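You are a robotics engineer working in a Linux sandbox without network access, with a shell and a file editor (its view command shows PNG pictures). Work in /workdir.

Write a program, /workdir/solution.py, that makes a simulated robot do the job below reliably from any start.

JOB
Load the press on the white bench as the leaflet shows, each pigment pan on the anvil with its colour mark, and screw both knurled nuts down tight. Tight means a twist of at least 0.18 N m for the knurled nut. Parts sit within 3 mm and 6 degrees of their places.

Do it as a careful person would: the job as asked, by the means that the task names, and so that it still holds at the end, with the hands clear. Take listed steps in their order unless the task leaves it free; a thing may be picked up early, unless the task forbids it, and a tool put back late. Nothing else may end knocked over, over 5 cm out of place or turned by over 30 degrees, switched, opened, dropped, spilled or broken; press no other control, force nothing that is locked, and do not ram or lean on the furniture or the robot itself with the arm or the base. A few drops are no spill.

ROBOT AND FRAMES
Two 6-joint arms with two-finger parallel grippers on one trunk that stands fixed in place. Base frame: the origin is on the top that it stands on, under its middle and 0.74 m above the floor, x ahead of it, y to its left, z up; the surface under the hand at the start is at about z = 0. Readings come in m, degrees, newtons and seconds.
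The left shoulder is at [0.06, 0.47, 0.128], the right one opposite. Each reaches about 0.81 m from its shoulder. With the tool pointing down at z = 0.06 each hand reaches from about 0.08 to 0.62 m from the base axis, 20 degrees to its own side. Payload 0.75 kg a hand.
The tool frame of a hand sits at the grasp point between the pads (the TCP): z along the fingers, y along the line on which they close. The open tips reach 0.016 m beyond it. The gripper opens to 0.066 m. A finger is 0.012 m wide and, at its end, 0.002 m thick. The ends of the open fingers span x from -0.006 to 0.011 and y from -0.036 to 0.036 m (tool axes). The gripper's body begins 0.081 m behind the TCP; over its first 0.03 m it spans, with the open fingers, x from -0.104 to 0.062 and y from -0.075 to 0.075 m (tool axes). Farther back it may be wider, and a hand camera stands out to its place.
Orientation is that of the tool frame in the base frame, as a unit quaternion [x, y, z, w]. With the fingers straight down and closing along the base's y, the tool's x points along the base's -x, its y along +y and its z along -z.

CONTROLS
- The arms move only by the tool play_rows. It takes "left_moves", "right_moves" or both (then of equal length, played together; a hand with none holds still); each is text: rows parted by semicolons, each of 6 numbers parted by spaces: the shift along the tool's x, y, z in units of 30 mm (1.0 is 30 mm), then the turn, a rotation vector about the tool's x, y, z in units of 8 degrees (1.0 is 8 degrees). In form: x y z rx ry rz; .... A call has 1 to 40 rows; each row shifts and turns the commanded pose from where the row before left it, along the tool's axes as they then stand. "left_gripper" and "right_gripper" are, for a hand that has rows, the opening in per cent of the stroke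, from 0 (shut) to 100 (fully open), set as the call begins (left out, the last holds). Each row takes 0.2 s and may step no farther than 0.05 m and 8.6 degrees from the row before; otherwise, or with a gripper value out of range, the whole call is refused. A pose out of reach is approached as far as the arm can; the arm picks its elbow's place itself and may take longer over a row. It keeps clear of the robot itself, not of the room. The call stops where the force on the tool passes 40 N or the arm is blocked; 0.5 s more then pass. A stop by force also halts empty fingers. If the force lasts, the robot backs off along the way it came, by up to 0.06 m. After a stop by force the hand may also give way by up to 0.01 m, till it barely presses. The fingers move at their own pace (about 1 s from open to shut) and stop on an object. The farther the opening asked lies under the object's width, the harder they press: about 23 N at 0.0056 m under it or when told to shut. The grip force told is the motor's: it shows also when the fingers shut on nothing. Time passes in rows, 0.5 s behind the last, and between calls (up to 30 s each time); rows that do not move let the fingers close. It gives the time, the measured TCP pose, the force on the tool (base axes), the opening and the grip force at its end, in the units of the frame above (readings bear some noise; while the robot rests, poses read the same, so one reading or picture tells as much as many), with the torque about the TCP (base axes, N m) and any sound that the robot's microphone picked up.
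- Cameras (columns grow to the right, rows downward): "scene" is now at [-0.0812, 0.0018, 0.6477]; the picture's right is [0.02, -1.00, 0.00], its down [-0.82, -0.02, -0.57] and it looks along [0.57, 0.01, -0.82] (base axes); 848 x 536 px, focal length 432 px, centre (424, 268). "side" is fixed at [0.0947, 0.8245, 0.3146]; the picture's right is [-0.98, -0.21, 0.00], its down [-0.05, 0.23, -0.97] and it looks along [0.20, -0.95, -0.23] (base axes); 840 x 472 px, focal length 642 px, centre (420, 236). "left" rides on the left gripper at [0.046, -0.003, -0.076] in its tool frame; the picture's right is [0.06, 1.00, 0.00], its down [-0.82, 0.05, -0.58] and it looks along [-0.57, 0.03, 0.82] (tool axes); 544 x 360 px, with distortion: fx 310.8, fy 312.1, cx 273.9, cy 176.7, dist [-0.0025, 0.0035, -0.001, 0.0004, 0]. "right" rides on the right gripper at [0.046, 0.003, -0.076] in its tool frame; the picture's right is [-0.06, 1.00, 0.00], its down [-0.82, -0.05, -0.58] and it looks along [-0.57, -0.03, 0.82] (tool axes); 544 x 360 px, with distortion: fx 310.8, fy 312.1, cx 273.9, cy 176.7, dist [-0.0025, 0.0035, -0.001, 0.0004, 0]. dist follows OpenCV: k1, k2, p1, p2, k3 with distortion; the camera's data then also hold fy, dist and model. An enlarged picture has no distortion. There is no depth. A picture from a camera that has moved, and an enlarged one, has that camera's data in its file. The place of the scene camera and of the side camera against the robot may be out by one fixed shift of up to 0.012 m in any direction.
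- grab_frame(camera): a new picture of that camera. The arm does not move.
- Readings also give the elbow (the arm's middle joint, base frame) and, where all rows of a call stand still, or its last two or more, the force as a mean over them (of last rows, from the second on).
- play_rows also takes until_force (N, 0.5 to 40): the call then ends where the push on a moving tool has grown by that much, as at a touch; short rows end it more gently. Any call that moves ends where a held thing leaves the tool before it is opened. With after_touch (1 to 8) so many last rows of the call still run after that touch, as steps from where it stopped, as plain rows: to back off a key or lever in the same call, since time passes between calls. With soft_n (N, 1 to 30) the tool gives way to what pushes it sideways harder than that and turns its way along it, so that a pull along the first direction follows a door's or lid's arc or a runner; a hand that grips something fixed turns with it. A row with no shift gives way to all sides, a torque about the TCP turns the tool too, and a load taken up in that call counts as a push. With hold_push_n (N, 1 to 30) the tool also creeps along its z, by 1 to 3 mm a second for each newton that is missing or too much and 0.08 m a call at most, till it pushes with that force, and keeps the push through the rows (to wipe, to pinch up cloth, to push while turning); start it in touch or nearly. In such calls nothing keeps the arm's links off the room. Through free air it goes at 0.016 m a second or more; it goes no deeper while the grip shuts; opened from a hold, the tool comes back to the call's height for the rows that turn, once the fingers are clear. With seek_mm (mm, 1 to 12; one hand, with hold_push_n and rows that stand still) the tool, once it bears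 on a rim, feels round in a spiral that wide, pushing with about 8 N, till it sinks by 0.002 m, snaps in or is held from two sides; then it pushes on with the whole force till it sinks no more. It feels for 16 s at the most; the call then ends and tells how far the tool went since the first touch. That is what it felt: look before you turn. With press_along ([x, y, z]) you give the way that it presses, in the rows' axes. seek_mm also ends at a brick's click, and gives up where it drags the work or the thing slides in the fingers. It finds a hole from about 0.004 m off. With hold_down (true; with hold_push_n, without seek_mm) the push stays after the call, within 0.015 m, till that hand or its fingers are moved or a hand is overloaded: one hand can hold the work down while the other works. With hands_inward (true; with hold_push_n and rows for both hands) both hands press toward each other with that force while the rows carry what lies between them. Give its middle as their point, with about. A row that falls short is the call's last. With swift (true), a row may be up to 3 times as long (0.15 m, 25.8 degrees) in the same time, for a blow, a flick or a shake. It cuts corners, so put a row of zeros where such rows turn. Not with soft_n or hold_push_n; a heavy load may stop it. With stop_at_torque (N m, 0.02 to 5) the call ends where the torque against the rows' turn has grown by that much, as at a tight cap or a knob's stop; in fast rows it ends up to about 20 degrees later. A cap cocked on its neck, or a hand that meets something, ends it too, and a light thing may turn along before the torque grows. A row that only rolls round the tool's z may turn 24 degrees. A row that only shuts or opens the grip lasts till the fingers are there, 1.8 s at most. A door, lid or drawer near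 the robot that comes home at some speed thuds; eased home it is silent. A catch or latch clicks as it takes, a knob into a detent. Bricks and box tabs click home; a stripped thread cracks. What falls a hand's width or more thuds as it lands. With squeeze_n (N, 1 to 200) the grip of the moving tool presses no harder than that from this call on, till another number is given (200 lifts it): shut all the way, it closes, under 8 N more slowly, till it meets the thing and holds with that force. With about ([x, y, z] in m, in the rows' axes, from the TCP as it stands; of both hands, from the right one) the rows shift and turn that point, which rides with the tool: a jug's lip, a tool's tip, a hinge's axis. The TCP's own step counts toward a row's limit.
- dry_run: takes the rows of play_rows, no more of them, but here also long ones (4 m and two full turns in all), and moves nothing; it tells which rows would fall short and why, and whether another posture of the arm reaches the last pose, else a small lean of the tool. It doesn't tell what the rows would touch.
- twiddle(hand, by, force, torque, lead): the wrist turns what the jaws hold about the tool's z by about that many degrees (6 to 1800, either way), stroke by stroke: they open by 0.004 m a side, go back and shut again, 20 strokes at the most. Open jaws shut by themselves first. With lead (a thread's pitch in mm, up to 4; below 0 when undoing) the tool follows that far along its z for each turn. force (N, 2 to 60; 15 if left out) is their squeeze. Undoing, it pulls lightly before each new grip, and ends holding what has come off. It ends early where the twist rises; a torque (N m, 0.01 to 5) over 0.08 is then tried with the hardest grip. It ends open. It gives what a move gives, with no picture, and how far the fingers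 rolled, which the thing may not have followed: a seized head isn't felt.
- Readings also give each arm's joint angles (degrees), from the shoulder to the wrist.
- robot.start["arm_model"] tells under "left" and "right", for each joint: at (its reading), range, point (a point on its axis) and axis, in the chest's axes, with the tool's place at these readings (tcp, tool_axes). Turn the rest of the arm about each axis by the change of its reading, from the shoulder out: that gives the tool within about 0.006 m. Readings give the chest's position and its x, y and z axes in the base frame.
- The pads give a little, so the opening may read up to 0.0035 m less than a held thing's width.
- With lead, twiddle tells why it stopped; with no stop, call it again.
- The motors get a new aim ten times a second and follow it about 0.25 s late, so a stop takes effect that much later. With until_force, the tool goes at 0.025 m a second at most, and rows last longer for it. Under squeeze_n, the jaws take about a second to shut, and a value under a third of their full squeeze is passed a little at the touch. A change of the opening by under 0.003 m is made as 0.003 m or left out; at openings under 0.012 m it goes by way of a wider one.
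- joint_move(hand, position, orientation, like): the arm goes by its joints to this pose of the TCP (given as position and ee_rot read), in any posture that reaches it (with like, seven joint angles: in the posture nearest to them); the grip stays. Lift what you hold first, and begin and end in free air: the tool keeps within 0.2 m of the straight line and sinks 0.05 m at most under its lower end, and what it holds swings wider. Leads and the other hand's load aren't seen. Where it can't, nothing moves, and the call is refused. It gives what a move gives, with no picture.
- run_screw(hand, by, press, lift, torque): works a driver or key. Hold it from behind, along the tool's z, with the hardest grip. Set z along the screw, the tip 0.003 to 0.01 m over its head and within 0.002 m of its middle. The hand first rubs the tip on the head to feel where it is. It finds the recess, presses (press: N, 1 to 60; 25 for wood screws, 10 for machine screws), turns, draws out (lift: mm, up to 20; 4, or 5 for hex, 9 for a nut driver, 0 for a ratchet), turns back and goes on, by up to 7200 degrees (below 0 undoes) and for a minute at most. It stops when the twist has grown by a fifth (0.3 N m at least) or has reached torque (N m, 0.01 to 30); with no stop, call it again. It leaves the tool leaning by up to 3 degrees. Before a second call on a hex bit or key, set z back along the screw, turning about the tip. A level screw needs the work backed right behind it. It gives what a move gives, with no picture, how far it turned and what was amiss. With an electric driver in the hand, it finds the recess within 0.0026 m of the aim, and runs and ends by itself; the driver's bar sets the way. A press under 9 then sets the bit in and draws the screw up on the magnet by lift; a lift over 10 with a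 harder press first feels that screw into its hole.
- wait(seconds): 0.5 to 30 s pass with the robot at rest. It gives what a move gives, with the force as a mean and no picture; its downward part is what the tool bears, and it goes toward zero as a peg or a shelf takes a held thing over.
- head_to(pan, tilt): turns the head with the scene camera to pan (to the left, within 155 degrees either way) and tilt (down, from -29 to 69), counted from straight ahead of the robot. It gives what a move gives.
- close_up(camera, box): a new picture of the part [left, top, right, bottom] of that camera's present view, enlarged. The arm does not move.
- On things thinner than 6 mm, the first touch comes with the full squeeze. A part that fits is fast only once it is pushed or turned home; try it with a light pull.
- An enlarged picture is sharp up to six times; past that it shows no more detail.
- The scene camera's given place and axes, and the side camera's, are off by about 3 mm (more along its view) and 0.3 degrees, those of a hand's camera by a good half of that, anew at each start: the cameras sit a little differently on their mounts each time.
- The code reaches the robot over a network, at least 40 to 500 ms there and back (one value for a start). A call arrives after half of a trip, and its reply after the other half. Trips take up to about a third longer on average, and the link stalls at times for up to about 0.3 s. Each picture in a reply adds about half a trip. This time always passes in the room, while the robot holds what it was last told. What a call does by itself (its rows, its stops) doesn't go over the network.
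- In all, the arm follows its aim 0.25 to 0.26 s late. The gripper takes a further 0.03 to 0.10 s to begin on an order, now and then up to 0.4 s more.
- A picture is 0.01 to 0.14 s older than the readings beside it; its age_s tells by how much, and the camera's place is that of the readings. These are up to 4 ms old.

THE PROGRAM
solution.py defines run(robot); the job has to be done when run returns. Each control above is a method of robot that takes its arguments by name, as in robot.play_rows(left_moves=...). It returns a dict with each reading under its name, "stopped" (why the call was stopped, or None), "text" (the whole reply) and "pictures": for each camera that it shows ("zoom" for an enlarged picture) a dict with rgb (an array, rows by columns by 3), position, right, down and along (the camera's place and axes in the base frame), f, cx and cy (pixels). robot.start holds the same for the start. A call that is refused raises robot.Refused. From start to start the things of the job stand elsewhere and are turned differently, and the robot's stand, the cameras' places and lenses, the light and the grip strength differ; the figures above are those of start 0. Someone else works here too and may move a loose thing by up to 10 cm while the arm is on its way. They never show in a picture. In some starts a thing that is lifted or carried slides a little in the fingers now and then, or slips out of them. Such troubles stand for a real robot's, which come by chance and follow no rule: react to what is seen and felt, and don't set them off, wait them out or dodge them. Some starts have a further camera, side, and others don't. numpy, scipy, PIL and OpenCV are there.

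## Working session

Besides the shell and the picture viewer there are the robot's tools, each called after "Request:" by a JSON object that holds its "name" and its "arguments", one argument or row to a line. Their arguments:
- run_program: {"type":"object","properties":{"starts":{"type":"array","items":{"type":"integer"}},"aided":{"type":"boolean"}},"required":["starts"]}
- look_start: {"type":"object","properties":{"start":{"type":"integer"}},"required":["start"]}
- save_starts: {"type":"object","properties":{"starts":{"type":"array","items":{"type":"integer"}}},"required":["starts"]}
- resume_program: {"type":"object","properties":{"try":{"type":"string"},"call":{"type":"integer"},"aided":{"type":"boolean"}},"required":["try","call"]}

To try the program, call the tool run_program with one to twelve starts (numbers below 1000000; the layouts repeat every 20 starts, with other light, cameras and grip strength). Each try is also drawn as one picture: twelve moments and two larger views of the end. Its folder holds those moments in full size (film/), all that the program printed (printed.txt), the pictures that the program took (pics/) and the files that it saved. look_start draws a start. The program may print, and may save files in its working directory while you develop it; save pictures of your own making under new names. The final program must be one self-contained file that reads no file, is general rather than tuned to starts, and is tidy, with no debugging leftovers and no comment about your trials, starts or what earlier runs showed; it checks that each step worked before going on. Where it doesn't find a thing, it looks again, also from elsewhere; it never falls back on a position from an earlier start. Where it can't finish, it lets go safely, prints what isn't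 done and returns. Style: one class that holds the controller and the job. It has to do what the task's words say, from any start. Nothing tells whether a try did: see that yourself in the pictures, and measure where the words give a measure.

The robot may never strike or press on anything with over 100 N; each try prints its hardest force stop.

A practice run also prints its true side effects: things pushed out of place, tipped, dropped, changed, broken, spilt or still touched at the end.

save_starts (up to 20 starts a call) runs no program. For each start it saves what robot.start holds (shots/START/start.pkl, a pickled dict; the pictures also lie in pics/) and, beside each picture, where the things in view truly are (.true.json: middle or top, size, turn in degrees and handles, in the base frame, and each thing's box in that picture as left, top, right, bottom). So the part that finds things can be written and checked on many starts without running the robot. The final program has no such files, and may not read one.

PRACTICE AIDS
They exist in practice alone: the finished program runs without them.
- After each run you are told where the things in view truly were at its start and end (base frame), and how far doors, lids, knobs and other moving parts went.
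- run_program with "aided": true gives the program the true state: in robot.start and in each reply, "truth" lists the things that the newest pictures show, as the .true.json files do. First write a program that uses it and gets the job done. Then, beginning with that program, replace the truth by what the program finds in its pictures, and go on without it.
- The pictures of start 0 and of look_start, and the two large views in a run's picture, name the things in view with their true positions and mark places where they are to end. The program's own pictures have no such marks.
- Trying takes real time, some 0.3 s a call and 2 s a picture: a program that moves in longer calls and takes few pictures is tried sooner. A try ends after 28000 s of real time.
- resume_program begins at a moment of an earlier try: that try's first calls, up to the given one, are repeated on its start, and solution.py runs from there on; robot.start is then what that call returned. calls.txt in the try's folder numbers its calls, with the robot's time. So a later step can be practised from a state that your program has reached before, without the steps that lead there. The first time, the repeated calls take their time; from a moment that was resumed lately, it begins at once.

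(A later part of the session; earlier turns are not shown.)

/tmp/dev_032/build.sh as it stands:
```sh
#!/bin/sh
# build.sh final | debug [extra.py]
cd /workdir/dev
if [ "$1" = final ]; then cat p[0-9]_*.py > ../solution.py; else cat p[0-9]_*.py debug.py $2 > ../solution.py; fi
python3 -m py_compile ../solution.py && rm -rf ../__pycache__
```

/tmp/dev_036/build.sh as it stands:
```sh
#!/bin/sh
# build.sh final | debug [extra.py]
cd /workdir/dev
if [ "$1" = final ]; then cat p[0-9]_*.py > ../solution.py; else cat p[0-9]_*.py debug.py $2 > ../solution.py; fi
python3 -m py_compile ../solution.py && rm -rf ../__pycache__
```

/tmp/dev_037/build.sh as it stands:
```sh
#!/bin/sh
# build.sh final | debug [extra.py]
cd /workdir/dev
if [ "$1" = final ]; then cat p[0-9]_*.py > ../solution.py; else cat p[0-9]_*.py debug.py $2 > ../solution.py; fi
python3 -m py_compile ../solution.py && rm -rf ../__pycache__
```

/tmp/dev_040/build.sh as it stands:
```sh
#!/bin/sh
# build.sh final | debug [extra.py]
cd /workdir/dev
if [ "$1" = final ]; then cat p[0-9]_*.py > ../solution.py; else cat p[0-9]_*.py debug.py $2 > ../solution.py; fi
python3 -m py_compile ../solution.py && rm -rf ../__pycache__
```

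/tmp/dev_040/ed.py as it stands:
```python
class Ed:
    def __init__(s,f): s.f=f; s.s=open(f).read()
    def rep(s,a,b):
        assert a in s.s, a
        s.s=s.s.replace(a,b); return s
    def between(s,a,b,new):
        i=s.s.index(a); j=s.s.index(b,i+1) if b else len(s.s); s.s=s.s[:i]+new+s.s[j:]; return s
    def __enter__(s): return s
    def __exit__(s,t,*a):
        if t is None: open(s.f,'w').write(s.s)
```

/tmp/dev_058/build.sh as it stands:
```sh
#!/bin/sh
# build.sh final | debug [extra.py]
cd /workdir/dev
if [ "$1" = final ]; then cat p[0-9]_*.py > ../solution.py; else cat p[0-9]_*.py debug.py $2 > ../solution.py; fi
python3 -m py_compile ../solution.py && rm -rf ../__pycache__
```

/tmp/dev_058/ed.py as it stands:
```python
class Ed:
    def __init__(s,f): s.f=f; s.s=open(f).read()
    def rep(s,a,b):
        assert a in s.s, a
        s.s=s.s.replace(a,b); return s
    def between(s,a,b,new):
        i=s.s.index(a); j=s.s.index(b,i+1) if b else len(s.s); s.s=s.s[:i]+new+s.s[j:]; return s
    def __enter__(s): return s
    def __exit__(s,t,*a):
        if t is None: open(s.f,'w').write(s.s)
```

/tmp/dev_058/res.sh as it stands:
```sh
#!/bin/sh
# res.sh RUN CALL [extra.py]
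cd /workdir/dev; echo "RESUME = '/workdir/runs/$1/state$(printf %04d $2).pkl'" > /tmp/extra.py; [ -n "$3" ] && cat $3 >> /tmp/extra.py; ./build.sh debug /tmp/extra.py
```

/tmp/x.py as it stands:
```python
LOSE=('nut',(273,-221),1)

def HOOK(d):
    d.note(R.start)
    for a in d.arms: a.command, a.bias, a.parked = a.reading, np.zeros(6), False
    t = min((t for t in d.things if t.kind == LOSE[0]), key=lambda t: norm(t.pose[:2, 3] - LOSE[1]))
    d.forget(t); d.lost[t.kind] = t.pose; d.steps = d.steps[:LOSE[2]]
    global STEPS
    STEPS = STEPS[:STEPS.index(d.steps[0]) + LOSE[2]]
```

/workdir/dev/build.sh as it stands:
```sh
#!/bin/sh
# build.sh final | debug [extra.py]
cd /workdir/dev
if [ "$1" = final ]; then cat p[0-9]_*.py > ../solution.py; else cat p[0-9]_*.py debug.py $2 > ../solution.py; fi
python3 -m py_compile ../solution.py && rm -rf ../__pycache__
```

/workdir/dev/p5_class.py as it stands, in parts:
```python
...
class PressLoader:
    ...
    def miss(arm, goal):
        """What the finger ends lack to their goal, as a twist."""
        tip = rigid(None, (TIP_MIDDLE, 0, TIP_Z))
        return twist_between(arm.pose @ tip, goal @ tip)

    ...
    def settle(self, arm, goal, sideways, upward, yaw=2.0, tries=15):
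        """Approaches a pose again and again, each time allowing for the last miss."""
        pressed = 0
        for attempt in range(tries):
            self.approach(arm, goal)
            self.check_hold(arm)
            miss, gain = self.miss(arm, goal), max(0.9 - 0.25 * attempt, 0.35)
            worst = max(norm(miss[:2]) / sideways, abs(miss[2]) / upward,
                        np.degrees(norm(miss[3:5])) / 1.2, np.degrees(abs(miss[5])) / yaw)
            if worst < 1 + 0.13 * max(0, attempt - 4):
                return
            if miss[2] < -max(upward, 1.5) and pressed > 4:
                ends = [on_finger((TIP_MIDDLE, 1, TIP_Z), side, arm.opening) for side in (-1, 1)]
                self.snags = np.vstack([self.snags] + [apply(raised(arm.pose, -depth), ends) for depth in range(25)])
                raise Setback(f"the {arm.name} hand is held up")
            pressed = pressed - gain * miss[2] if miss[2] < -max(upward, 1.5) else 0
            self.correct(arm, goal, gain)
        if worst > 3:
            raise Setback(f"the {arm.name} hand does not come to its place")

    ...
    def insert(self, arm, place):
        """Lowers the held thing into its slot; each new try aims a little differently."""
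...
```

```bash
cd /workdir; sed -n 830,1240p dev/p5_class.py; cat dev/p9_run.py
```

```text
        self.look_closely(arm, thing)
        if thing.stray and thing.grounded and thing.body.round:
            self.level_out(arm, thing)
        if thing.grounded:
            thing.origin = standing(*thing.pose[:3, 3], yaw_of(thing.pose))
        self.settle(arm, self.where(thing) @ grip, 1.1, 0.6 if thing.kind in ("pan", "tile") else 1.1)
        self.set_grip(arm, 0)
        if not thing.part.width - 4.5 < arm.opening < thing.part.width + 2.5:
            self.set_grip(arm, max(opening, arm.opening + 6))
            raise Lost(thing)
        pose = inv(arm.pose) @ self.where(thing)
        pose[1, 3] = 0
        self.attach(thing, arm, pose, spread(0.6, 0.6, 1.0, 1.5))
        arm.held, thing.tries, thing.grounded, thing.stray = thing, 0, False, False
        self.rise(arm, 35)
        self.check_hold(arm)

    def let_go(self, arm):
        thing, arm.held = arm.held, None
        self.attach(thing, None, self.where(thing), spread(1.5, 1.5, 2, 2))
        self.set_grip(arm, thing.part.width + SPARE_OPENING)

    def hold_at(self, arm, place):
        """The tool's pose that puts the held thing at a place."""
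        return place @ inv(arm.held.pose)

    def put_down(self, arm, place):
        """Lowers the held thing till it bears on its place, and looks at it after letting go."""
        thing, grip, level, lying = arm.held, inv(arm.held.pose), place[2, 3], tilt_of(place) > LYING
        if not lying:
            place = self.stance(arm, thing, place, tipped(grip) @ grip)[1] @ tipped(grip)
            place = raised(place, thing.body.radius * sin(np.radians(tilt_of(place))))
        self.travel(arm, raised(self.hold_at(arm, place), 45))
        self.measure_held(arm)
        self.look_around(arm, self.hand_view(arm), thing)
        self.settle(arm, raised(self.hold_at(arm, place), 12), 2, 2)
        self.lower(arm, raised(self.hold_at(arm, place), -10), 2.5)
        self.play(arm, [raised(arm.command, 4.5)] * 2)
        self.let_go(arm)
        if lying:
            self.loosen(thing, spread(3, 1, 3, 3))
        else:
            self.attach(thing, None, standing(*thing.pose[:2, 3], level, yaw_of(thing.pose)), spread(3, 0.4, 0.2, 2))
            thing.body = (UPTURNED_SHAPES if thing.upturned else SHAPES)[thing.kind]
        thing.grounded, thing.stray = not lying, lying
        self.rise(arm, 45)
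        self.look(arm, thing)

    def put_back(self, arm):
        """Sets the held part down where it was meant to rest, where it was taken, or else where there is room."""
        thing = arm.held
        places = [place for place in (thing.rest, thing.origin) if place is not None] or self.resting_places(thing)
        if not places:
            raise Setback(f"there is no room for the {thing.part.name}")
        self.put_down(arm, places[0])

    def draw_clear(self, thing):
        """Bears on the top of a part that leaves no room for the fingers, and draws it to where there is more."""
        def openness(shift):
            gaps, bareness = self.elbowroom(thing, standing(*(place[:2, 3] + shift[:2]), 0, yaw_of(place)))
            return 3 * np.mean(np.clip(gaps, -2, 4)) / 6 + bareness - 0.003 * norm(shift)

        place, opening = self.where(thing), 3 if thing.body.round else 47
        turns, top = range(0, 360, 30) if thing.body.round else (90, 270), thing.part.face[0, 2]
        touches = [standing(yaw=np.radians(turn)) @ holding(top, lean) for turn in turns for lean in LEANS]
        cost, arm, touch = min(((self.awkwardness(arm, place @ touch, thing, opening) + touch[2, 0] ** 2, arm, touch)
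                                for arm in self.arms for touch in touches), key=lambda item: item[0])
        if cost == np.inf or not thing.stray or tilt_of(place) > LYING:
            raise Lost(thing, "lies where no hand can take it to its place")
        shift = max((point[:3] for far in (20, 30, 40) for point in ring(0, 0, far, 16)), key=openness)
        self.park_others(arm)
        self.travel(arm, raised(place @ touch, 50), FULL_OPENING)
        self.look(arm, thing)
        self.set_grip(arm, opening)
        self.settle(arm, raised(self.where(thing) @ touch, 10), 2, 2)
        self.lower(arm, raised(self.where(thing) @ touch, -10), 2.5)
        self.play(arm, straight(arm.command, shifted(arm.command, shift), 4))
        raise Lost(thing, "had to be drawn clear")

    def turn_over(self, arm):
        """Tips the held part past its edge low over the bench, and lets it fall over."""
        thing = arm.held
        cost, tool = self.tipping_stance(arm, thing)
        if cost == np.inf:
            self.put_back(arm)
            return
        self.travel(arm, raised(tool, 90))
        self.move(arm, straight(arm.pose, tool, 12))
        self.let_go(arm)
        self.move(arm, straight(arm.pose, raised(tool, 90), 15))
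        raise Lost(thing, "had to be turned over")

    def sight(self, arm, place):
        """Measures the press on the way to a slot, from where the held thing leaves it in view."""
        thing = arm.held
        if not thing.body.round:
            near = np.sign(apply(inv(self.press.pose @ place), arm.links.shoulder)[1])
            aside = near * (thing.part.width / 2 + 14)
            far = self.hold_at(arm, self.press.pose @ place @ standing(0, -aside, POST_TOP + 7))
            other = -aside if norm(self.comfortable(arm, far) - far) < 6 else 1.4 * aside
            stops = [(0, 55 * near, POST_TOP + 24), (0, other, POST_TOP + 7), (0, aside, POST_TOP + 7)]
        elif thing.kind == "nut":
            stops = [(*inv(place)[:2, 3], POST_TOP + 30), (17, 0, POST_TOP + 10)]
        else:
            stops = [(0, 0, POST_TOP + 26), (0, 0, thing.part.entry + 32)]
        for stop in stops:
            goal = self.hold_at(arm, self.press.pose @ place @ standing(*stop))
            if stop is stops[0]:
                self.travel(arm, vantage(goal))
                self.measure_held(arm)
            else:
                self.settle(arm, self.comfortable(arm, goal), 3, 2.5)
            self.look(arm, self.press)
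        if thing.kind == "nut":
            post = apply(self.press.pose @ place, corners(22, 60, POST_TOP))
            self.sees(arm.camera, self.hand_view(arm, post), self.press)

    def insert(self, arm, place):
        """Lowers the held thing into its slot; each new try aims a little differently."""
        thing = arm.held
        along, across = OFFSETS[self.insertions % len(OFFSETS)]
        self.insertions, thing.tries = self.insertions + 1, thing.tries + 1
        place = place @ standing(along, across, 0, 0 if thing.body.round else -0.009 * across)

        def goal(height):
            return self.hold_at(arm, self.press.pose @ raised(place, height))

        entry, yaw = thing.part.entry, 2.0 if thing.body.round else 0.25
        self.settle(arm, goal(entry + 4), 1.0, 1.2, 2 * yaw)
        if not self.measure_held(arm):
            raise Setback(f"the {thing.part.name} cannot be made out in the fingers")
        if thing.body.round:
            self.look(arm, self.press)
        self.settle(arm, goal(entry + 2.5), thing.part.slack, 1.2, yaw)
        if not thing.body.round:
            before, left = thing.pose, self.lower(arm, goal(entry - 4.5), 2.5)
            if left > 2.5 or not self.measure_held(arm) or tilt_of(inv(before) @ thing.pose) > 1.5:
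                raise Setback(f"the {thing.part.name} has not found both posts")
            self.slide_down(arm, place)
        elif self.lower(arm, goal(thing.part.release), 2.5) > 3.2:
            raise Setback(f"the {thing.part.name} does not go down")

    def slide_down(self, arm, place):
        """Takes a long part down the posts; if it rests on the threads' ends or a plunger, it is lifted and shifted."""
        seat, bias, height = arm.held.part.seat, arm.bias, None
        free = max(seat, THREAD_END - 11)
        for shift in SHIFTS:
            foot = self.hold_at(arm, self.press.pose @ place @ standing(*shift))
            if height is not None:
                arm.bias = bias
                self.move(arm, [raised(foot, height + (9 if height > THREAD_END - 2.5 else 2))] * 2)
            height = free + self.lower(arm, raised(foot, free), 3, 9)
            if height < free + 2.2:
                self.lower(arm, raised(foot, seat), 3.5, 12, 0)
                return
        raise Setback(f"the {arm.held.part.name} does not go down")

    def is_seated(self, arm, thing, slot):
        """Looks at a part that has left the fingers over its slot."""
        seat = standing(slot, 0, thing.part.seat, yaw_of(inv(self.press.pose) @ self.where(thing)))
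        self.loosen(self.press, spread(0.5, 0.01, 0.01, 0.3))
        for shift, tilt in ((1.5, 3), (4, 6)):
            self.attach(thing, self.press, seat, spread(shift, shift, tilt, 1))
            self.rise(arm, 25)
            self.look(arm, self.press)
            view = self.close_view(arm, thing)
            if self.sees(arm.camera, view, thing) and self.is_itself(arm, view, thing):
                offset = thing.pose[:3, 3] - seat[:3, 3]
                if thing.body.round:
                    down = abs(offset[2]) < 4.5 and tilt_of(thing.pose) < (12 if thing.kind == "tile" else 5)
                else:
                    down = offset[2] + POSTS[1] * abs(thing.pose[2, 0]) < (2.6 if thing.kind == "bar" else 7)
                return down and norm(offset[:2]) < thing.part.leeway
        raise Lost(thing)

    def is_itself(self, arm, view, thing):
        """Anvil, pan, tile and plunger have the same outline, but every other one of them is coloured."""
        coloured = is_coloured(view, self.relation(arm.camera, thing)[0], thing.part.face)
        return coloured == {"pan": True, "tile": False, "plunger": True}.get(thing.kind, coloured)

    def absorb(self, thing, slot):
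        """A seated part counts as a piece of the press from now on, and its step as done."""
        self.forget(thing)
        self.steps.remove((thing.kind, slot))
        if thing.kind == "nut":
            self.nut_heights[slot] = thing.part.seat
        elif thing.kind != "tile":
            self.shapes["press"] = self.press.body = joined(self.press.body, thing.body, slot, thing.part.seat)

    # ------------------------------------------------------------ screwing

    def stroke_plan(self, nut):
        """The hand, its grip and the headings for a stroke on a nut that is long and comfortable."""
        best, centre = Record(cost=np.inf), self.where(nut)[:3, 3]
        for lean, half, arm in product((0, 8, 16, 24), (140, 110, 80, 60, 45, 30), self.arms):
            yaws = bearing(arm.links, centre) + np.radians(np.linspace(half, -half, int(half / 3.6) + 2))
            cost, grip = (lean / 12) ** 2 + 130 / half, holding(5.5, lean)
            if cost < best.cost:
                cost += max(self.awkwardness(arm, standing(*centre, yaw) @ grip, nut)
                            for yaw in np.linspace(yaws[0], yaws[-1], 7))
            if cost < best.cost:
                best = Record(cost=cost, arm=arm, grip=grip, yaws=yaws)
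        if best.cost == np.inf:
            raise Setback("no hand can turn the nut")
        return best

    def on_nut(self, nut, plan, yaw):
        return standing(*self.where(nut)[:2, 3], self.press.pose[2, 3] + NUT_SEAT, yaw) @ plan.grip

    def sweep(self, arm, poses, **options):
        """Takes the hand through poses, leading each joint on its own way; tells whether it got through."""
        aims = [self.aim(arm, pose) for pose in poses]
        ways = np.clip(np.diff([joint_angles(arm.links, aim) for aim in aims], axis=0) / 0.12 - (0, 1, 0, 0), -1, 1)
        commands = [led(arm.links, aim, way) for aim, way in zip(aims, np.vstack([ways[0], ways]))]
        return self.play(arm, commands + commands[-1:], **options)

    def stroke(self, nut, plan, drag, firm):
        """Turns the nut once, freely or in small firm steps, and swings back; tells whether the nut resisted."""
        arm, first, span = plan.arm, plan.yaws[0], plan.yaws[0] - plan.yaws[-1]
        opening, room = nut.part.width + SPARE_OPENING, 2 * np.pi * (self.nut_heights[nut.slot] - NUT_FREE) / PITCH
        yaws = first - np.radians(np.arange(0, 61, 3)) if firm else plan.yaws[plan.yaws > first - room]
        poses = [shifted(self.on_nut(nut, plan, yaw), (0, 0, -1.5) - drag * (first - yaw) / span) for yaw in yaws]
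        self.settle(arm, self.on_nut(nut, plan, first), 1.3, 1.5, tries=5)
        self.set_grip(arm, 0)
        if abs(arm.opening - nut.part.width) > 5:
            self.set_grip(arm, opening)
            raise Setback("the fingers miss the nut")
        if firm:
            for step in zip(poses, poses[1:]):
                if not self.sweep(arm, step) or arm.twist > TIGHT:
                    break
            resisted = arm.twist > TIGHT
        else:
            resisted = not self.sweep(arm, poses, stop_at_torque=0.2) or arm.twist > 0.2
        went = swivel(arm.links, poses[0]) - swivel(arm.links, arm.pose)
        self.nut_heights[nut.slot] -= PITCH * went / (2 * np.pi)
        way_back = [self.on_nut(nut, plan, yaw) for yaw in np.linspace(first - went, first, int(abs(went) / 0.125) + 2)]
        self.move(arm, [arm.pose] * 4 + [raised(pose, 10) for pose in [arm.pose] + way_back], opening)
        return resisted

    def find_nut(self, arm, nut):
        """Measures the nut, with which the hand may have drawn the press a little aside."""
        nut.pose[2, 3] = self.nut_height(nut.slot)
        view = self.close_view(arm, nut)
        for shift in (1.2, 4):
            self.loosen(self.press, spread(shift, 0.02, 0.01, 0.5 * shift))
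            if self.sees(arm.camera, view, nut):
                return self.where(nut)[:3, 3]
        raise Lost(self.press)

    def nut_height(self, slot):
        return max(NUT_SEAT, self.nut_heights[slot])

    def tighten(self, slot):
        """Screws a nut down till it resists a firm stroke; tells whether it is then seen on the bar."""
        nut = self.new_thing("nut", standing(slot, 0, self.nut_height(slot)), self.press, spread(0.3, 0.7, 0.5, 1))
        nut.slot = slot
        plan = self.stroke_plan(nut)
        arm, drag, resisted = plan.arm, np.zeros(3), False
        self.park_others(arm)
        self.travel(arm, vantage(raised(self.on_nut(nut, plan, plan.yaws.mean()), 45)), nut.part.width + SPARE_OPENING)
        self.look(arm, self.press)
        self.travel(arm, raised(self.on_nut(nut, plan, plan.yaws[0]), 10))
        home = place = self.find_nut(arm, nut)
        for _ in range(int(20 * np.pi / np.ptp(plan.yaws)) + 8):
            firm = resisted or self.nut_heights[slot] < NUT_FREE + 0.1
            resisted = self.stroke(nut, plan, drag, firm)
            before, place = place, self.find_nut(arm, nut)
            if firm and resisted:
                return self.is_down(arm, nut)
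            if not resisted:
                drag = np.clip(drag + 0.6 * (place - before) + 0.15 * (place - home), -6, 6) * (1, 1, 0)
        raise Setback("the nut turns without getting tight")

    def is_down(self, arm, nut):
        """Whether a nut that resists has reached the bar, by the count of its turns and by its look."""
        counted = self.nut_heights[nut.slot] < NUT_FREE + 0.3
        self.travel(arm, vantage(raised(arm.pose, 30)))
        self.look(arm, self.press)
        self.loosen(nut, spread(0.1, 3, 0.1, 1))
        if not self.sees(arm.camera, self.close_view(arm, nut), nut):
            return counted
        down = nut.pose[2, 3] < NUT_SEAT + (5.5 if counted else 2.5)
        if down:
            self.nut_heights[nut.slot] = NUT_SEAT
        return down

    # ------------------------------------------------------------ the leaflet

    def choose(self, kind, slot):
        """The part for a slot: the pan whose colour goes with its mark, or else the nearest one."""
        loose = [thing for thing in self.things if belongs(thing, kind, slot)]
        if not loose:
            raise Setback(f"a {PARTS[kind].name} is not to be found")
        return min(loose, key=lambda thing: norm(self.where(thing)[:2, 3] - self.press.pose[:2, 3]))

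    def place(self, arm, slot):
        """Brings the held part to its slot and checks its seat."""
        thing = arm.held
        cost, pose = self.stance(arm, thing, self.slot_pose(slot, thing.part.release + 1.5), inv(thing.pose))
        if cost == np.inf or thing.tries >= 4:
            self.put_back(arm)
            return
        place = standing(slot, 0, 0, yaw_of(inv(self.press.pose) @ pose))
        try:
            self.sight(arm, place)
            self.insert(arm, place)
            self.let_go(arm)
        except Lost as loss:
            if loss.thing is not thing or norm((inv(self.press.pose) @ thing.pose)[:2, 3] - (slot, 0)) > 10:
                raise
        if self.is_seated(arm, thing, slot):
            self.absorb(thing, slot)

    def has_landed(self, arm, thing):
        """Whether a stray has fallen right into a seat that is meant for it."""
        for kind, slot in self.steps:
            offset = self.where(thing)[:3, 3] - self.slot_pose(slot, thing.part.seat)[:3, 3]
            if belongs(thing, kind, slot) and norm(offset * (1, 1, 0.5)) < 6 and tilt_of(thing.pose) < 20:
                thing.stray = False
                if self.is_seated(arm, thing, slot):
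                    self.absorb(thing, slot)
                    return True
        return False

    def advance(self, kind, slot):
        """Takes a part to its place, or as far as one hand can."""
        if self.lacking("press") or self.lacking(kind):
            self.survey()
        if kind == "tighten":
            if self.tighten(slot):
                self.steps.pop(0)
            return
        arm = next((arm for arm in self.arms if arm.held), None)
        if arm is None:
            thing = self.choose(kind, slot)
            if thing.stray and self.has_landed(self.inspect(thing), thing):
                return
            plan = self.plan(thing, slot)
            if plan.cost == np.inf:
                self.draw_clear(thing)
            arm = plan.arm
            self.park_others(arm)
            thing.rest = plan.rest
            self.pick(arm, thing, plan.grip, plan.turn)
        if arm.held.rest is not None:
            self.put_back(arm)
        elif arm.held.upturned:
            self.turn_over(arm)
        else:
            self.place(arm, slot)

    def retreat(self, setback):
        """Lifts the hands clear, and allows for what they may have shifted."""
        for arm in self.arms:
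            if not arm.parked:
                self.rise(arm, 30)
        if isinstance(setback, Lost):
            thing = setback.thing
            self.forget(thing)
            if thing.kind != "press":
                self.lost[thing.kind] = self.where(thing)
                if thing.stray:
                    self.refuted.append(thing.sighted)
        elif self.press:
            self.loosen(self.press, spread(2, 0.02, 0.02, 1))

    def install(self, kind, slot):
        """Works on the next step of the leaflet until a step is seen to be done."""
        self.insertions, self.snags = 0, np.zeros((0, 3))
        left, reason = len(self.steps), "it did not come right"
        for _ in range(16):
            try:
                self.advance(kind, slot)
            except (Setback, self.robot.Refused) as setback:
                reason = str(setback)
                self.retreat(setback)
            if len(self.steps) < left:
                return
        raise Setback(reason)

    def prepare(self):
        for arm in self.arms:
            self.park(arm)
            self.find_fingers(arm)

    def withdraw(self):
        """Puts back what is still held and takes the hands away."""
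        for arm in self.arms:
            for _ in range(3):
                try:
                    if arm.held:
                        self.put_back(arm)
                    self.park(arm)
                except (Setback, self.robot.Refused) as setback:
                    self.retreat(setback)

    def work(self):
        try:
            self.prepare()
            while self.steps:
                self.install(*self.steps[0])
            print("The press is loaded and both nuts are tight.")
        except (Setback, self.robot.Refused) as setback:
            left = [PARTS[kind].name if kind in PARTS else "tightening" for kind, _ in self.steps]
            print(f"Not finished ({setback}). Still to do:", ", ".join(left))
        self.withdraw()


def run(robot):
    PressLoader(robot).work()
```

```bash
cd /workdir/dev; (echo "ONLY=('nut',(57,-104))"; cat only.py) > /tmp/x.py; sh res.sh 058_start63 459 /tmp/x.py; cat debug.py | head -150; cat lose.py; ls ../runs/058_start63/state* | tail -5; python3 sm.py ../runs/058_start63 455 520 | cut -c1-150 | head -70
```

```text
import time, pickle, traceback, os
np.set_printoptions(precision=1, suppress=True, linewidth=200)
OBS = []
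LOG = open('log.txt', 'w')
def dg(s): return np.r_[s[:3], np.degrees(s[3:])]
class Counting:
    def __init__(s, r): s.r = r; s.n = 0; s.t = 0; s.start = r.start; s.Refused = r.Refused
    def __getattr__(s, k):
        def f(**a):
            s.n += 1; x = getattr(s.r, k)(**a); s.t = x.get('time_s', s.t); s.last = x
            extra = [q for q in x if not any(w in q for w in ('_position', '_ee_rot', '_force', '_torque', '_grip_width', '_joint', '_elbow', 'chest', 'head pan', 'joints allow', 'time_s', 'text', 'pictures', 'stopped', 'taken', 'truth', 'mean force', 'times; it has', 'stops so far'))]
            if x.get('stopped') and 'torque grew' not in x['stopped'] or extra: L('!!', k, x.get('stopped'), {q: x[q] for q in extra})
            return x
        return f
def L(*a): print('%d/%.0f' % (R.n, R.t), *a, file=LOG, flush=True)
_fit = fit
def fit(*a):
    global LASTFIT
    LASTFIT = _fit(*a); return LASTFIT
class Debug(PressLoader):
    pic = None
    def flush(s):
        if s.pic is not None: cv2.imwrite('o%04d.jpg' % s.pic[0], s.pic[2][..., ::-1]); s.pic = None
    def observe(s, camera, view, frame, body, covers=(), demands=EXPECTED):
        guess, _, cov = s.relation(camera, frame)
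        ok = super().observe(camera, view, frame, body, covers, demands); f = LASTFIT
        name = lambda b: next((k for k in SHAPES if SHAPES[k] is b), 'press' if b.solids else 'fingers')
        arm = camera.parent
        OBS.append(dict(n=R.n, loaded=len(STEPS) - len(s.steps), arm=arm and arm.name, reading=arm and arm.reading, world=s.where(frame), kind=name(body), guess=guess, cov=cov, covers=[(name(b), p) for b, p in covers], tool=inv(camera.pose) if arm else None, opening=arm and arm.opening, pose=f.pose, score=f.score, ok=ok, held=bool(arm) and arm.held is frame))
        if s.pic is None or s.pic[1] is not view:
            s.flush(); im = np.clip((view.rgb / 255) ** 0.75 * 255, 0, 255).astype(np.uint8); s.pic = (R.n, view, cv2.resize(im, None, fx=1.5, fy=1.5, interpolation=cv2.INTER_CUBIC))
        for u in (traced(view, body, f.pose, covers).pixels + .5) * 1.5 - .5:
            cv2.circle(s.pic[2], (int(u[0] * 16), int(u[1] * 16)), 13, (0, 255, 255) if ok else (255, 0, 0), -1, cv2.LINE_AA, 4)
        if f.seen >= 10: L('   see', getattr(frame, 'kind', 'fingers'), 'ok' if ok else 'NO', '%.2f/%d/%.0f%s' % (f.score, f.seen, f.surprise, 'z' if view.focal[0] > 450 else ''), dg(step_of(inv(guess) @ f.pose)), 'sd', dg(np.sqrt(np.diag(cov))))
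        return ok
    def move(s, arm, poses, opening=None, **o):
        r = super().move(arm, poses, opening, **o)
        L('      mv', len(poses), 'z%.1f' % poses[-1][2, 3], 'miss', dg(s.miss(arm, poses[-1])), 'bias', dg(arm.bias), 'F', np.array(R.last[arm.name + '_force']), 'w%.1f' % arm.opening, 'post', posture(arm.links, arm.reading).round())
        return r
    def play(s, arm, commands, *a, **k):
        r = super().play(arm, commands, *a, **k)
        if len(commands) <= 3: L('      pl', arm.pose[:3, 3], 'F', np.array(R.last[arm.name + '_force']), 'w%.1f' % arm.opening)
        return r
    def approach(s, arm, goal, *a):
        super().approach(arm, goal, *a)
        L('      ap', 'z%.1f' % goal[2, 3], 'miss', dg(s.miss(arm, goal)), 'bias', dg(arm.bias), 'F', np.array(R.last[arm.name + '_force']), 'w%.1f' % arm.opening, 'post', posture(arm.links, arm.reading).round())
    def look(s, arm, thing):
        L('  look', thing.kind)
        super().look(arm, thing); L('  err', dg(twist_between(arm.reading, arm.pose)))
    def measure_held(s, arm):
        r = super().measure_held(arm); L('  held' if r else 'NOTE held unseen', dg(step_of(arm.held.pose @ holding(arm.held.part.grip, 0)))); return r
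    def plan(s, thing, slot):
        t = time.time(); p = super().plan(thing, slot)
        if p.cost == np.inf: L('NOTE no plan'); return p
        L('PLAN', thing.kind, slot, p.arm.name, 'cost %.1f' % p.cost, 'lean %.0f' % np.degrees(np.arctan2(p.grip[0, 2], -p.grip[2, 2])), 'rest', None if p.rest is None else p.rest[:2, 3], '%.1fs' % (time.time() - t)); return p
    def stroke_plan(s, nut):
        p = super().stroke_plan(nut); L('PLAN strokes', p.arm.name, 'cost %.1f' % p.cost, 'lean %.0f' % np.degrees(np.arcsin(p.grip[0, 2])), 'turn %.0f' % np.degrees(p.yaws[0] - p.yaws[-1])); return p
    def sweep(s, arm, poses, *a, **k):
        ok = super().sweep(arm, poses, *a, **k); r = R.last; s.peak = arm.twist
        L('  sweep', dg(s.miss(arm, poses[-1])), 'F', np.array(r[arm.name + '_force']), 'T %.2f' % arm.twist, 'w%.1f' % arm.opening, ok); return ok
    def stroke(s, nut, plan, drag, firm):
        p = s.where(nut)[:3, 3]; r = super().stroke(nut, plan, drag, firm); L('  stroke from', p, 'drag', drag[:2], 'z %.1f' % s.nut_heights[nut.slot], firm, r); return r
    def is_down(s, arm, nut):
        z = s.nut_heights[nut.slot]; r = super().is_down(arm, nut); L('SEATED down', r, nut.pose[:3, 3], 'counted %.1f' % z, 'T %.2f' % s.peak); return r
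    def inspect(s, thing):
        r = super().inspect(thing); L('NOTE lies', thing.kind, thing.pose[:3, 3].round(), 'tilt %.0f' % tilt_of(thing.pose), 'on press', (inv(s.press.pose) @ thing.pose)[:2, 3].round(), thing.grounded, 'UPTURNED' * thing.upturned); return r
    def adopt(s, kind, x):
        if s.surveys > 1: L('NOTE adopt', kind, '%.2f' % x.score, 'fallen' * x.fallen)
        super().adopt(kind, x)
    def retreat(s, setback):
        L('SETBACK', setback); super().retreat(setback)
    def prepare(s):
        if 'RESUME' not in globals(): super().prepare()
    def is_seated(s, arm, thing, slot):
        r = super().is_seated(arm, thing, slot); L('SEATED', thing.kind, r, thing.pose[:3, 3] - (slot, 0, thing.part.seat), 'tilt %.1f' % tilt_of(thing.pose)); return r
    def survey(s):
        L('SURVEY'); old = list(s.things)
        try: super().survey()
        finally: L('found' if not old else 'NOTE found', [(t.kind, s.where(t)[:3, 3].round().astype(int).tolist(), round(tilt_of(t.pose))) for t in s.things if not any(t is o for o in old)])
    def install(s, kind, slot):
        s.flush(); L('STEP', kind, slot)
        if s.bench: s.save()
        return super().install(kind, slot)
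    def save(s):
            keep = [a.wide for a in s.arms], s.bench.view, s.untouched
            def slim(v): return Record(**{**v.__dict__, 'rgb': v.rgb.astype(np.uint8), 'channels': None, 'gain': None})
            for a in s.arms: a.wide = slim(a.wide)
            s.bench.view = slim(s.bench.view); s.untouched = slim(s.untouched)
            pickle.dump({k: v for k, v in s.__dict__.items() if k not in ('robot', 'pic')}, open('state%04d.pkl' % R.n, 'wb'))
            for a, w in zip(s.arms, keep[0]): a.wide = w
            s.bench.view, s.untouched = keep[1:]
def wrap(name):
    def f(s, *a, **k):
        L(' ' + name, *[x for x in a if isinstance(x, (int, float, str))])
        r = getattr(PressLoader, name)(s, *a, **k)
        if isinstance(r, (int, float)): L(' ' + name, '-> %.1f' % r)
        return r
    setattr(Debug, name, f)
for _n in WRAP if 'WRAP' in globals() else 'pick put_down sight insert slide_down settle lower tighten travel set_grip'.split(): wrap(_n)
def run(robot):
    global R
    R = Counting(robot); d = Debug.__new__(Debug) if 'RESUME' in globals() else Debug(R); d.robot = R
    try:
        if 'RESUME' in globals():
            d.__dict__.update(pickle.load(open(RESUME, 'rb'))); d.bench.view.rgb = d.bench.view.rgb.astype(np.float32)
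            d.bench.white = np.percentile(d.bench.view.rgb, 75, axis=(0, 1))
            if 'HOOK' in globals(): HOOK(d)
            d.shapes['press'] = SHAPES['press']
            for k, x in STEPS[:len(STEPS) - len(d.steps)]:
                if k not in ('tile', 'nut', 'tighten'): d.shapes['press'] = joined(d.shapes['press'], SHAPES[k], x, PARTS[k].seat)
            for k in SHAPES:
                if k != 'press': d.shapes[k] = SHAPES[k]
            for t in d.things: t.body, t.part = d.shapes[t.kind], PARTS[t.kind]
            d.nut_heights = {x: z for x, z in d.nut_heights.items() if ('nut', x) not in d.steps}
            d.__dict__.setdefault('snags', np.zeros((0, 3))); d.__dict__.setdefault('lost', {}); d.__dict__.setdefault('refuted', []); d.__dict__.setdefault('suspects', [])
            if 'untouched' not in d.__dict__:
                import glob; d0 = pickle.load(open(sorted(glob.glob(RESUME[:-8] + '*.pkl'))[0], 'rb')); d.untouched = d0['bench'].view
            d.untouched.rgb = d.untouched.rgb.astype(np.float32)
            for t in d.things: t.__dict__.setdefault('upturned', False); t.__dict__.setdefault('origin', None); t.__dict__.setdefault('rest', None); t.__dict__.setdefault('stray', False); t.__dict__.setdefault('grounded', True); t.__dict__.setdefault('sighted', t.pose); t.__dict__.setdefault('anvil', min(d.marks, key=lambda x: abs(wrapped(d.marks[x] - t.__dict__.get('hue', 0)))))
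            R.n = int(RESUME[-8:-4])
        d.work()
    finally: d.flush(); L('END'); pickle.dump(OBS, open('obs.pkl', 'wb'))

def HOOK(d):
    d.note(R.start)
    for a in d.arms: a.command, a.bias, a.parked = a.reading, np.zeros(6), False
    t = min((t for t in d.things if t.kind == LOSE[0]), key=lambda t: norm(t.pose[:2, 3] - LOSE[1]))
    d.forget(t); d.lost[t.kind] = t.pose; d.steps = d.steps[:LOSE[2]]
    global STEPS
    STEPS = STEPS[:STEPS.index(d.steps[0]) + LOSE[2]]
../runs/058_start63/state0300.pkl
../runs/058_start63/state0327.pkl
../runs/058_start63/state0352.pkl
../runs/058_start63/state0404.pkl
../runs/058_start63/state0459.pkl
455/890 pl [282.7 55.7 85.] F [0.4 1.2 4.] w23.2
455/890 lower -> 0.3
455/890 lower 3.5 12 0
455/890 lower -> 0.3
455/890 set_grip 35.0
456/891 pl [282.3 55.7 84.5] F [-1.1 -5.1 1.5] w35.3
457/893 mv 4 z108.5 miss [1.4 -0.5 -7.1 -0.6 0.1 -0.2] bias [-2.1 1.2 3.3 0.4 0.4 0.1] F [0.2 1.7 -5.6] w35.3 post [49. 71. -42.]
457/893 look press
458/893 see press ok 0.69/123/5 [0.1 0.2 -0.2 0.2 0.2 -0.1] sd [1.1 0.9 0.8 0.3 0.3 0.4]
458/893 err [1.3 -1.3 -2.9 -1. -1.6 1.7]
459/893 see bar ok 0.80/108/2 [-0.6 0.4 0.5 3.8 0.7 -0.1] sd [1.6 1.5 1.7 3. 3. 1.]
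459/893 SEATED bar True [0.5 -0.4 0.3] tilt 3.9
459/893 STEP nut -86.0
459/893 PLAN nut -86.0 right cost 0.1 lean 0 rest [130. -75.] 2.5s
459/893 pick 0.7853981633974482
459/893 travel 39.5
460/900 mv 18 z85.0 miss [0.4 -0.5 -0.9 -0.2 0.2 0.2] bias [0. 0. 0. 0. 0. 0.] F [0.6 0.7 5.] w39.1 post [105. 63. -4.]
460/900 look nut
461/900 see nut ok 0.77/96/1 [0.9 -0.3 0.5 -1.6 -0.6 -0.] sd [2.6 2.6 1.4 0.6 0.6 3.2]
461/900 err [3.2 -2.2 -1.4 -1.1 -1.6 2.]
461/900 settle 1.5 2.0
462/904 ap z42.0 miss [0.4 -1.3 -1. -0.4 0.1 -0.1] bias [0. 0. 0. 0. 0. 0.] F [0.6 2.1 5.4] w39.1 post [109. 54. -4.]
463/904 see nut ok 0.73/96/1z [0.1 0.7 -0.3 -0.8 -0.3 -0.] sd [0.9 0.8 1.4 0.6 0.6 3.2]
463/904 settle 1.1 1.1
464/907 ap z25.0 miss [0. -1.5 -0.7 -0.4 0.1 0.] bias [0. 0. 0. 0. 0. 0.] F [0.4 2.4 5.1] w39.1 post [111. 50. -4.]
465/909 ap z25.0 miss [-0.5 -0. -0.7 0.1 -0. 0.2] bias [0. -1.2 -0.7 -0.4 0.1 0.] F [1.9 2.3 5.] w39.1 post [110. 51. -4.]
465/909 set_grip 0
466/910 pl [279.6 -221.5 24.8] F [1.5 1. 7.3] w27.7
467/912 mv 5 z59.8 miss [1.5 -0.1 1.9 0.1 -0.2 -0.5] bias [0. -1.2 -0.7 -0.4 0.1 0.] F [0.1 -0.3 -8.2] w27.7 post [108. 57. -4.]
467/912 put_down
467/912 travel
468/919 mv 26 z66.1 miss [-1.6 0.7 0.6 0.1 0.6 0.1] bias [0. 0. 0. 0. 0. 0.] F [-0.1 1.8 4.1] w27.7 post [90. 62. -6.]
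469/919 see nut ok 0.78/75/1z [0.3 -0.3 -0.4 -0.3 -0.7 -0.] sd [0.8 0.6 0.8 1. 1.4 1.5]
469/919 held [0.6 -0.2 -0. 0.3 -0.6 -0.1]
470/919 see press NO 0.78/19/5 [-3.7 -0.6 -1.2 1.2 -0.4 0.6] sd [3. 3.5 3.4 0.8 0.8 0.7]
470/919 settle 2 2
471/923 ap z33.3 miss [-1. -0.1 0.6 -0. 0.6 -0.3] bias [0. 0. 0. 0. 0. 0.] F [0.3 0.9 4.9] w27.7 post [92. 57. -5.]
471/923 lower 2.5
472/924 pl [131.9 -72.2 29.6] F [0.9 1.2 3.7] w27.7
473/925 pl [132. -72.7 26.4] F [0.5 -0.5 3.4] w27.7
474/926 pl [132.2 -71.8 23.8] F [-0.5 0.1 3.5] w27.7
475/928 pl [132.1 -72. 23.4] F [-1. -2. 9.] w27.7
476/929 pl [132.1 -70.8 23.3] F [0.1 -2.5 13.3] w27.7
477/930 pl [132.2 -70.3 23.2] F [-0.4 -3.5 16.5] w27.7
478/931 pl [132.4 -69.3 22.4] F [-0.1 -3.3 18.4] w27.7
478/931 lower -> 11.1
479/932 pl [132.5 -69.2 22.3] F [0.8 -1.2 9.8] w27.7
479/932 set_grip 39.5
480/934 pl [131.2 -70.2 19.1] F [0.3 2.6 4.4] w39.5
481/936 mv 6 z64.1 miss [3.1 -0.6 1.3 -0.3 -0.1 -0.] bias [-3.3 1.2 0. 0.2 0.6 -0.2] F [-0.1 -0.3 -8.] w39.5 post [90. 62. -6.]
481/936 look nut
482/936 see nut ok 0.76/95/2 [-2.3 -0.3 3.4 -1.3 -0.2 -0.] sd [4.6 4.6 2. 0.9 0.8 2.1]
482/936 see press NO 0.74/35/15 [8.6 5.3 7.4 0.9 1. -0.1] sd [2.4 3.1 3. 0.8 0.8 0.7]
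482/936 err [3.2 -1.3 -2.7 -1. -1.5 2.]
482/936 PLAN nut -86.0 left cost 0.7 lean 8 rest None 0.2s
482/936 travel
483/943 mv 25 z241.3 miss [0.4 -2.8 -0.2 -0.7 0.2 -0.3] bias [0. 0. 0. 0. 0. 0.] F [7.2 4.3 5.2] w39.5 post [101. 95. -1.]
483/943 pick -2.879793265790644
483/943 travel 39.5
484/950 mv 28 z81.1 miss [2.1 -0.6 2.1 -0.5 0.8 0.3] bias [0. 0. 0. 0. 0. 0.] F [0. -1.6 5.] w39.9 post [56. 74. -9.]
484/950 look nut
485/950 see nut ok 0.70/96/3 [-3.2 5.7 -2.1 2.3 -0.7 -0.1] sd [4.4 4.4 2.2 0.9 0.9 2.3]
485/950 see nut NO 0.46/83/71 [-46.2 52.7 38.8 21.6 -1.5 -2.1] sd [3.4 2.8 4.3 0.9 0.9 3.1]
485/950 err [-5.6 -15.6 -0. -2.7 -3.3 -0.8]
485/950 settle 1.5 2.0
486/955 ap z38.6 miss [-1.3 -1.8 2.5 -0.5 0.7 0.] bias [0. 0. 0. 0. 0. 0.] F [0.5 -0.8 4.2] w39.9 post [58. 68. -10.]
487/957 ap z38.6 miss [-1.3 -0.1 -0.1 0. 0.1 0.] bias [-1. -1.5 2.3 -0.5 0.6 0.] F [0.9 -1. 5.] w39.9 post [58. 68. -11.]
488/957 see nut NO 0.04/96/15z [0.6 1.1 4.8 -1.3 2.1 -0.] sd [1.2 0.9 1.9 0.9 0.9 2.3]
488/957 look nut
489/957 see nut NO 0.08/96/5 [0.6 1.2 1.6 -2.6 2.2 -0.1] sd [1.2 0.9 1.9 0.9 0.9 2.3]
```

Request:
{"name": "resume_program", "arguments": {
  "try": "runs/058_start63",
  "call": 491
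}}

```text
start 63: the program ran to its end; ended at 1096 s after 56 calls; force stops 0; side effects: none; picture: runs/060_start63/film.png
truly, at the start (base frame, m): three pan press middle [0.279, 0.058, 0.046], turned -147.0 degrees; pan of loose green pigment middle [0.212, 0.257, 0.015], turned -97.0 degrees; die collar middle [0.308, 0.391, 0.015], turned -97.0 degrees; pressing tile middle [0.387, 0.382, 0.014], turned -97.0 degrees; brass plunger middle [0.221, -0.198, 0.021], turned -93.0 degrees; pan of loose purple pigment middle [0.228, 0.4, 0.015], turned -97.0 degrees; die collar middle [0.299, 0.32, 0.015], turned -97.0 degrees; pressing tile middle [0.379, 0.31, 0.014], turned -97.0 degrees; brass plunger middle [0.218, -0.258, 0.021], turned -93.0 degrees; pan of loose orange pigment middle [0.22, 0.329, 0.015], turned -97.0 degrees; die collar middle [0.291, 0.248, 0.015], turned -97.0 degrees; pressing tile middle [0.371, 0.239, 0.014], turned -97.0 degrees; brass plunger middle [0.215, -0.318, 0.021], turned -93.0 degrees; guide plate middle [0.335, -0.264, 0.022], turned -93.0 degrees; pressure bar middle [0.403, -0.268, 0.018], turned -93.0 degrees; knurled nut middle [0.273, -0.221, 0.012], turned -93.0 degrees
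truly, at the end (base frame, m): three pan press middle [0.279, 0.058, 0.046], turned -147.0 degrees; die collar middle [0.239, 0.032, 0.025], turned 133.0 degrees; brass plunger middle [0.319, 0.085, 0.049], turned -90.0 degrees; die collar middle [0.279, 0.058, 0.025], turned 177.0 degrees; brass plunger middle [0.28, 0.059, 0.049], turned -90.0 degrees; die collar middle [0.319, 0.084, 0.025], turned 12.0 degrees; brass plunger middle [0.24, 0.033, 0.049], turned -90.0 degrees; guide plate middle [0.28, 0.059, 0.057], turned -147.0 degrees; pressure bar middle [0.279, 0.058, 0.071], turned -147.0 degrees; knurled nut middle [0.351, 0.105, 0.091], turned -63.0 degrees; knurled nut middle [0.269, -0.301, 0.012], turned -93.0 degrees; left press part tray middle [0.304, 0.319, 0.007], turned -97.0 degrees; right press part tray middle [0.313, -0.263, 0.007], turned -93.0 degrees
The press is loaded and both nuts are tight.
```

```bash
cd /workdir/dev; grep -v "  pl \|   mv\|   ap" ../runs/060_start63/log.txt | cut -c1-160 | head -70
```

```text
459/0 STEP nut -86.0
459/0 SURVEY
459/0  travel
460/968  travel
468/970 NOTE adopt nut 0.75 
468/970    see nut ok 0.75/96/3z [-1.2  0.7  6.4 -2.9 -3.5  0. ] sd [10.2 10.2  1.7  0.2  0.2  3. ]
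468/970 NOTE found [('nut', [60, -107, 4], 0)]
468/970  travel 66.0
469/990   look nut
470/990    see nut ok 0.84/95/3 [ 1.3 -5.5  7.6  3.7 -0.5 -0. ] sd [4.3 4.1 9.  4.1 4.1 3.1]
470/990   err [ 2.6  0.8 -1.8 -0.7 -1.5  2. ]
471/990    see nut ok 0.65/96/0z [ 0.1  0.2 -2.  -0.8 -0.4  0. ] sd [2.  2.3 4.8 3.3 3.3 3.2]
472/990    see nut ok 0.67/96/2z [-0.   0.3 -0.4  1.6 -0.5  0. ] sd [3.7 3.8 4.5 0.8 0.8 1.2]
472/990 NOTE lies nut [  60. -107.    3.] tilt 0 on press [273.  15.] True 
472/990 PLAN nut -86.0 left cost 1.4 lean 8 rest None 0.1s
472/990  travel
473/998  pick -1.5707963267948968
473/998  travel 39.5
474/1005   look nut
475/1005    see nut ok 0.67/95/8 [-4.3  9.  -4.6  1.9 -1.4 -0. ] sd [4.1 4.1 3.2 0.9 0.9 1.6]
475/1005   err [ -7.9 -16.9   0.2  -2.8  -3.   -0.8]
475/1005  settle 1.5 2.0
477/1012 SETBACK the left hand is held up
478/1014  travel
479/1021  travel 66.0
480/1027   look nut
481/1027    see nut ok 0.83/96/5 [ 3.6 -2.2  8.9  0.8  3.8  0. ] sd [1.8 1.8 1.6 0.6 0.6 1.6]
481/1027   err [ 3.7  2.  -2.8 -1.5 -1.4  2.1]
482/1027    see nut ok 0.67/96/0z [ 0.1 -0.2 -0.3  0.4  0.8  0. ] sd [2.1 2.  2.5 2.1 2.1 1.8]
483/1027    see nut ok 0.68/96/0z [-0.1 -0.   0.1  0.4  0.5  0. ] sd [3.5 3.5 4.4 0.7 0.7 1.2]
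483/1027 NOTE lies nut [  61. -107.    2.] tilt 0 on press [273.  15.] True 
483/1027 PLAN nut -86.0 left cost 5.0 lean 8 rest None 3.3s
483/1027  travel
484/1038  pick 0.5235987755982988
484/1038  travel 39.5
485/1045   look nut
486/1045    see nut ok 0.71/96/1 [ 0.8  0.6 -2.2  0.2 -2.  -0. ] sd [2.5 2.4 2.8 0.9 0.9 1.6]
486/1045   err [ -9.6 -18.    0.8  -2.8  -2.7  -0.8]
486/1045  settle 1.5 2.0
489/1052    see nut ok 0.72/95/2z [ 0.1 -0.8 -1.2  1.6  0.3  0. ] sd [1.4 1.1 2.2 0.9 0.9 1.6]
490/1052    see nut ok 0.72/95/1z [ 0.3  0.   0.4  1.   0.  -0. ] sd [2.8 2.7 1.7 0.6 0.6 1.2]
490/1052  settle 1.1 1.1
491/1055  set_grip 0
493/1058  sight
493/1058  travel
495/1064    see nut ok 0.73/76/0z [ 0.3  0.1 -0.3 -0.1 -0.1 -0. ] sd [0.8 0.6 0.8 1.  1.4 1.5]
495/1064   held [-1.4  0.2  0.2  0.2  7.8  0. ]
495/1064   look press
496/1064    see press ok 0.66/161/4 [-1.1 -0.9 -1.6  0.1 -0.   0.3] sd [2.3 2.3 0.8 0.2 0.3 1.1]
496/1064   err [ -2.7 -14.1  -1.   -2.2  -3.4  -0.8]
496/1064  settle 3 2.5
498/1072   look press
499/1072    see press ok 0.71/48/7 [ 4.   1.1 -0.8  0.1 -0.6 -0.2] sd [1.5 1.6 1.3 0.4 0.4 0.3]
499/1072   err [ -1.1 -12.6  -1.1  -1.8  -3.8  -0.8]
500/1072    see press ok 0.75/38/3z [ 0.8  0.5 -0.   0.3 -0.1  0. ] sd [0.7 0.9 1.1 0.4 0.3 0.2]
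500/1072  insert
500/1072  settle 1.0 1.2 4.0
502/1076    see nut ok 0.70/75/0z [-0.   0.1 -0.1  0.1  0.2  0. ] sd [0.6 0.1 0.7 0.7 1.3 1.5]
502/1076   held [-1.4  0.2  0.3  0.1  7.9  0. ]
502/1076   look press
503/1076    see press ok 0.66/45/4 [ 0.2  0.3 -1.1  0.2  0.2 -0.1] sd [0.6 0.8 0.9 0.4 0.2 0.2]
503/1076   err [ -0.5 -12.5  -1.   -1.4  -3.5  -0.8]
503/1076  settle 0.45 1.2 2.0
505/1081  lower 2.5
510/1087  lower -> -1.4
510/1087  set_grip 39.5
512/1091   look press
513/1091    see press ok 0.59/52/5 [-0.3  0.5 -0.4  0.1  0.4 -0.1] sd [0.8 0.9 0.9 0.3 0.2 0.4]
513/1091   err [ -0.5 -12.4  -1.   -1.4  -3.4  -0.8]
514/1091    see nut ok 0.68/96/1z [-0.2 -0.2 -1.8 -0.   1.1  0. ] sd [1.6 1.6 1.7 3.  3.  1. ]
```

```bash
cd /workdir/dev; grep "^47[3-8]/" ../runs/060_start63/log.txt | cut -c1-170 | head -30; grep -B8 "held up" ../runs/059_start63/log.txt | cut -c1-170 | head -30
```

```text
473/998       mv 20 z241.3 miss [ 1.4  1.  -1.7  0.1  0.1 -0.2] bias [0. 0. 0. 0. 0. 0.] F [-5.7 -1.7 -4.9] w65.7 post [102.  95.  -0.]
473/998  pick -1.5707963267948968
473/998  travel 39.5
474/1005       mv 30 z84.3 miss [ -0.4   2.5 -13.4   1.1   0.5  -0.1] bias [0. 0. 0. 0. 0. 0.] F [ 0.4 -2.7  3.9] w39.9 post [43. 80. -0.]
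474/1005   look nut
475/1005    see nut ok 0.67/95/8 [-4.3  9.  -4.6  1.9 -1.4 -0. ] sd [4.1 4.1 3.2 0.9 0.9 1.6]
475/1005   err [ -7.9 -16.9   0.2  -2.8  -3.   -0.8]
475/1005  settle 1.5 2.0
476/1009       ap z40.2 miss [ -3.3   3.3 -13.6   1.1   0.7  -0.4] bias [0. 0. 0. 0. 0. 0.] F [0.9 3.5 4.2] w39.9 post [47. 73. -1.]
477/1012       ap z40.2 miss [-0.3  1.  -2.5  0.4  0.1 -0.1] bias [ -2.8   2.6 -12.2   1.    0.6  -0.4] F [ 0.9 -1.7  4.5] w39.9 post [48. 72. -2.]
477/1012 SETBACK the left hand is held up
478/1014       mv 4 z72.4 miss [-0.4  1.4 -5.9  0.6  0.   0.3] bias [ -2.8   2.6 -12.2   1.    0.6  -0.4] F [ 0.1 -2.8 -7.1] w39.9 post [46. 76. -2.]
478/1014  travel
485/1018  travel 39.5
486/1025       mv 28 z81.1 miss [ -1.5   1.6 -14.7   1.1   0.5  -0.5] bias [0. 0. 0. 0. 0. 0.] F [ 0.4 -1.   5. ] w39.9 post [55. 75. -8.]
486/1025   look nut
487/1025    see nut ok 0.68/96/3 [-3.2  5.8 -0.9  1.9 -2.1 -0.1] sd [4.6 4.6 2.2 0.9 0.9 2.3]
487/1025   err [ -5.6 -15.3  -0.5  -2.6  -3.3  -0.8]
487/1025  settle 1.5 2.0
488/1029       ap z38.6 miss [ -2.6   3.3 -14.    1.    0.3  -0.5] bias [0. 0. 0. 0. 0. 0.] F [ 1.1 -1.8  4.2] w39.9 post [ 57.  69. -10.]
489/1031       ap z38.6 miss [-1.1  0.7 -2.1  0.4  0.3 -0.1] bias [ -2.3   2.7 -12.6   0.9   0.2  -0.4] F [-0.8 -0.8  4. ] w39.9 post [ 58.  68. -10.]
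489/1031 SETBACK the left hand is held up
```

```bash
cd /workdir/dev; sh build.sh debug; rm -rf /tmp/dev_060; cp -r /workdir/dev /tmp/dev_060
```

```text
(no output)
```

```bash
cd /workdir/dev; cat > /tmp/e.py <<'EOF'
import sys; sys.path.insert(0,'/workdir/dev')
from ed import Ed
with Ed('/workdir/dev/p5_class.py') as e:
    e.rep('''        pressed = 0
        for attempt in range(tries):''','''        if_free = -np.inf
        for attempt in range(tries):''')
    e.rep('''            if miss[2] < -max(upward, 1.5) and pressed > 4:
''','''            high = miss[2] < -max(upward, 1.5)
            if high and miss[2] < if_free - 4:
''')
    e.rep('''            pressed = pressed - gain * miss[2] if miss[2] < -max(upward, 1.5) else 0
''','''            if_free = max(if_free, miss[2]) - gain * miss[2] if high else -np.inf
''')
EOF
python3 /tmp/e.py; sh build.sh debug; grep -n "if_free" p5_class.py
```

```text
330:        if_free = -np.inf
340:            if high and miss[2] < if_free - 4:
344:            if_free = max(if_free, miss[2]) - gain * miss[2] if high else -np.inf
```

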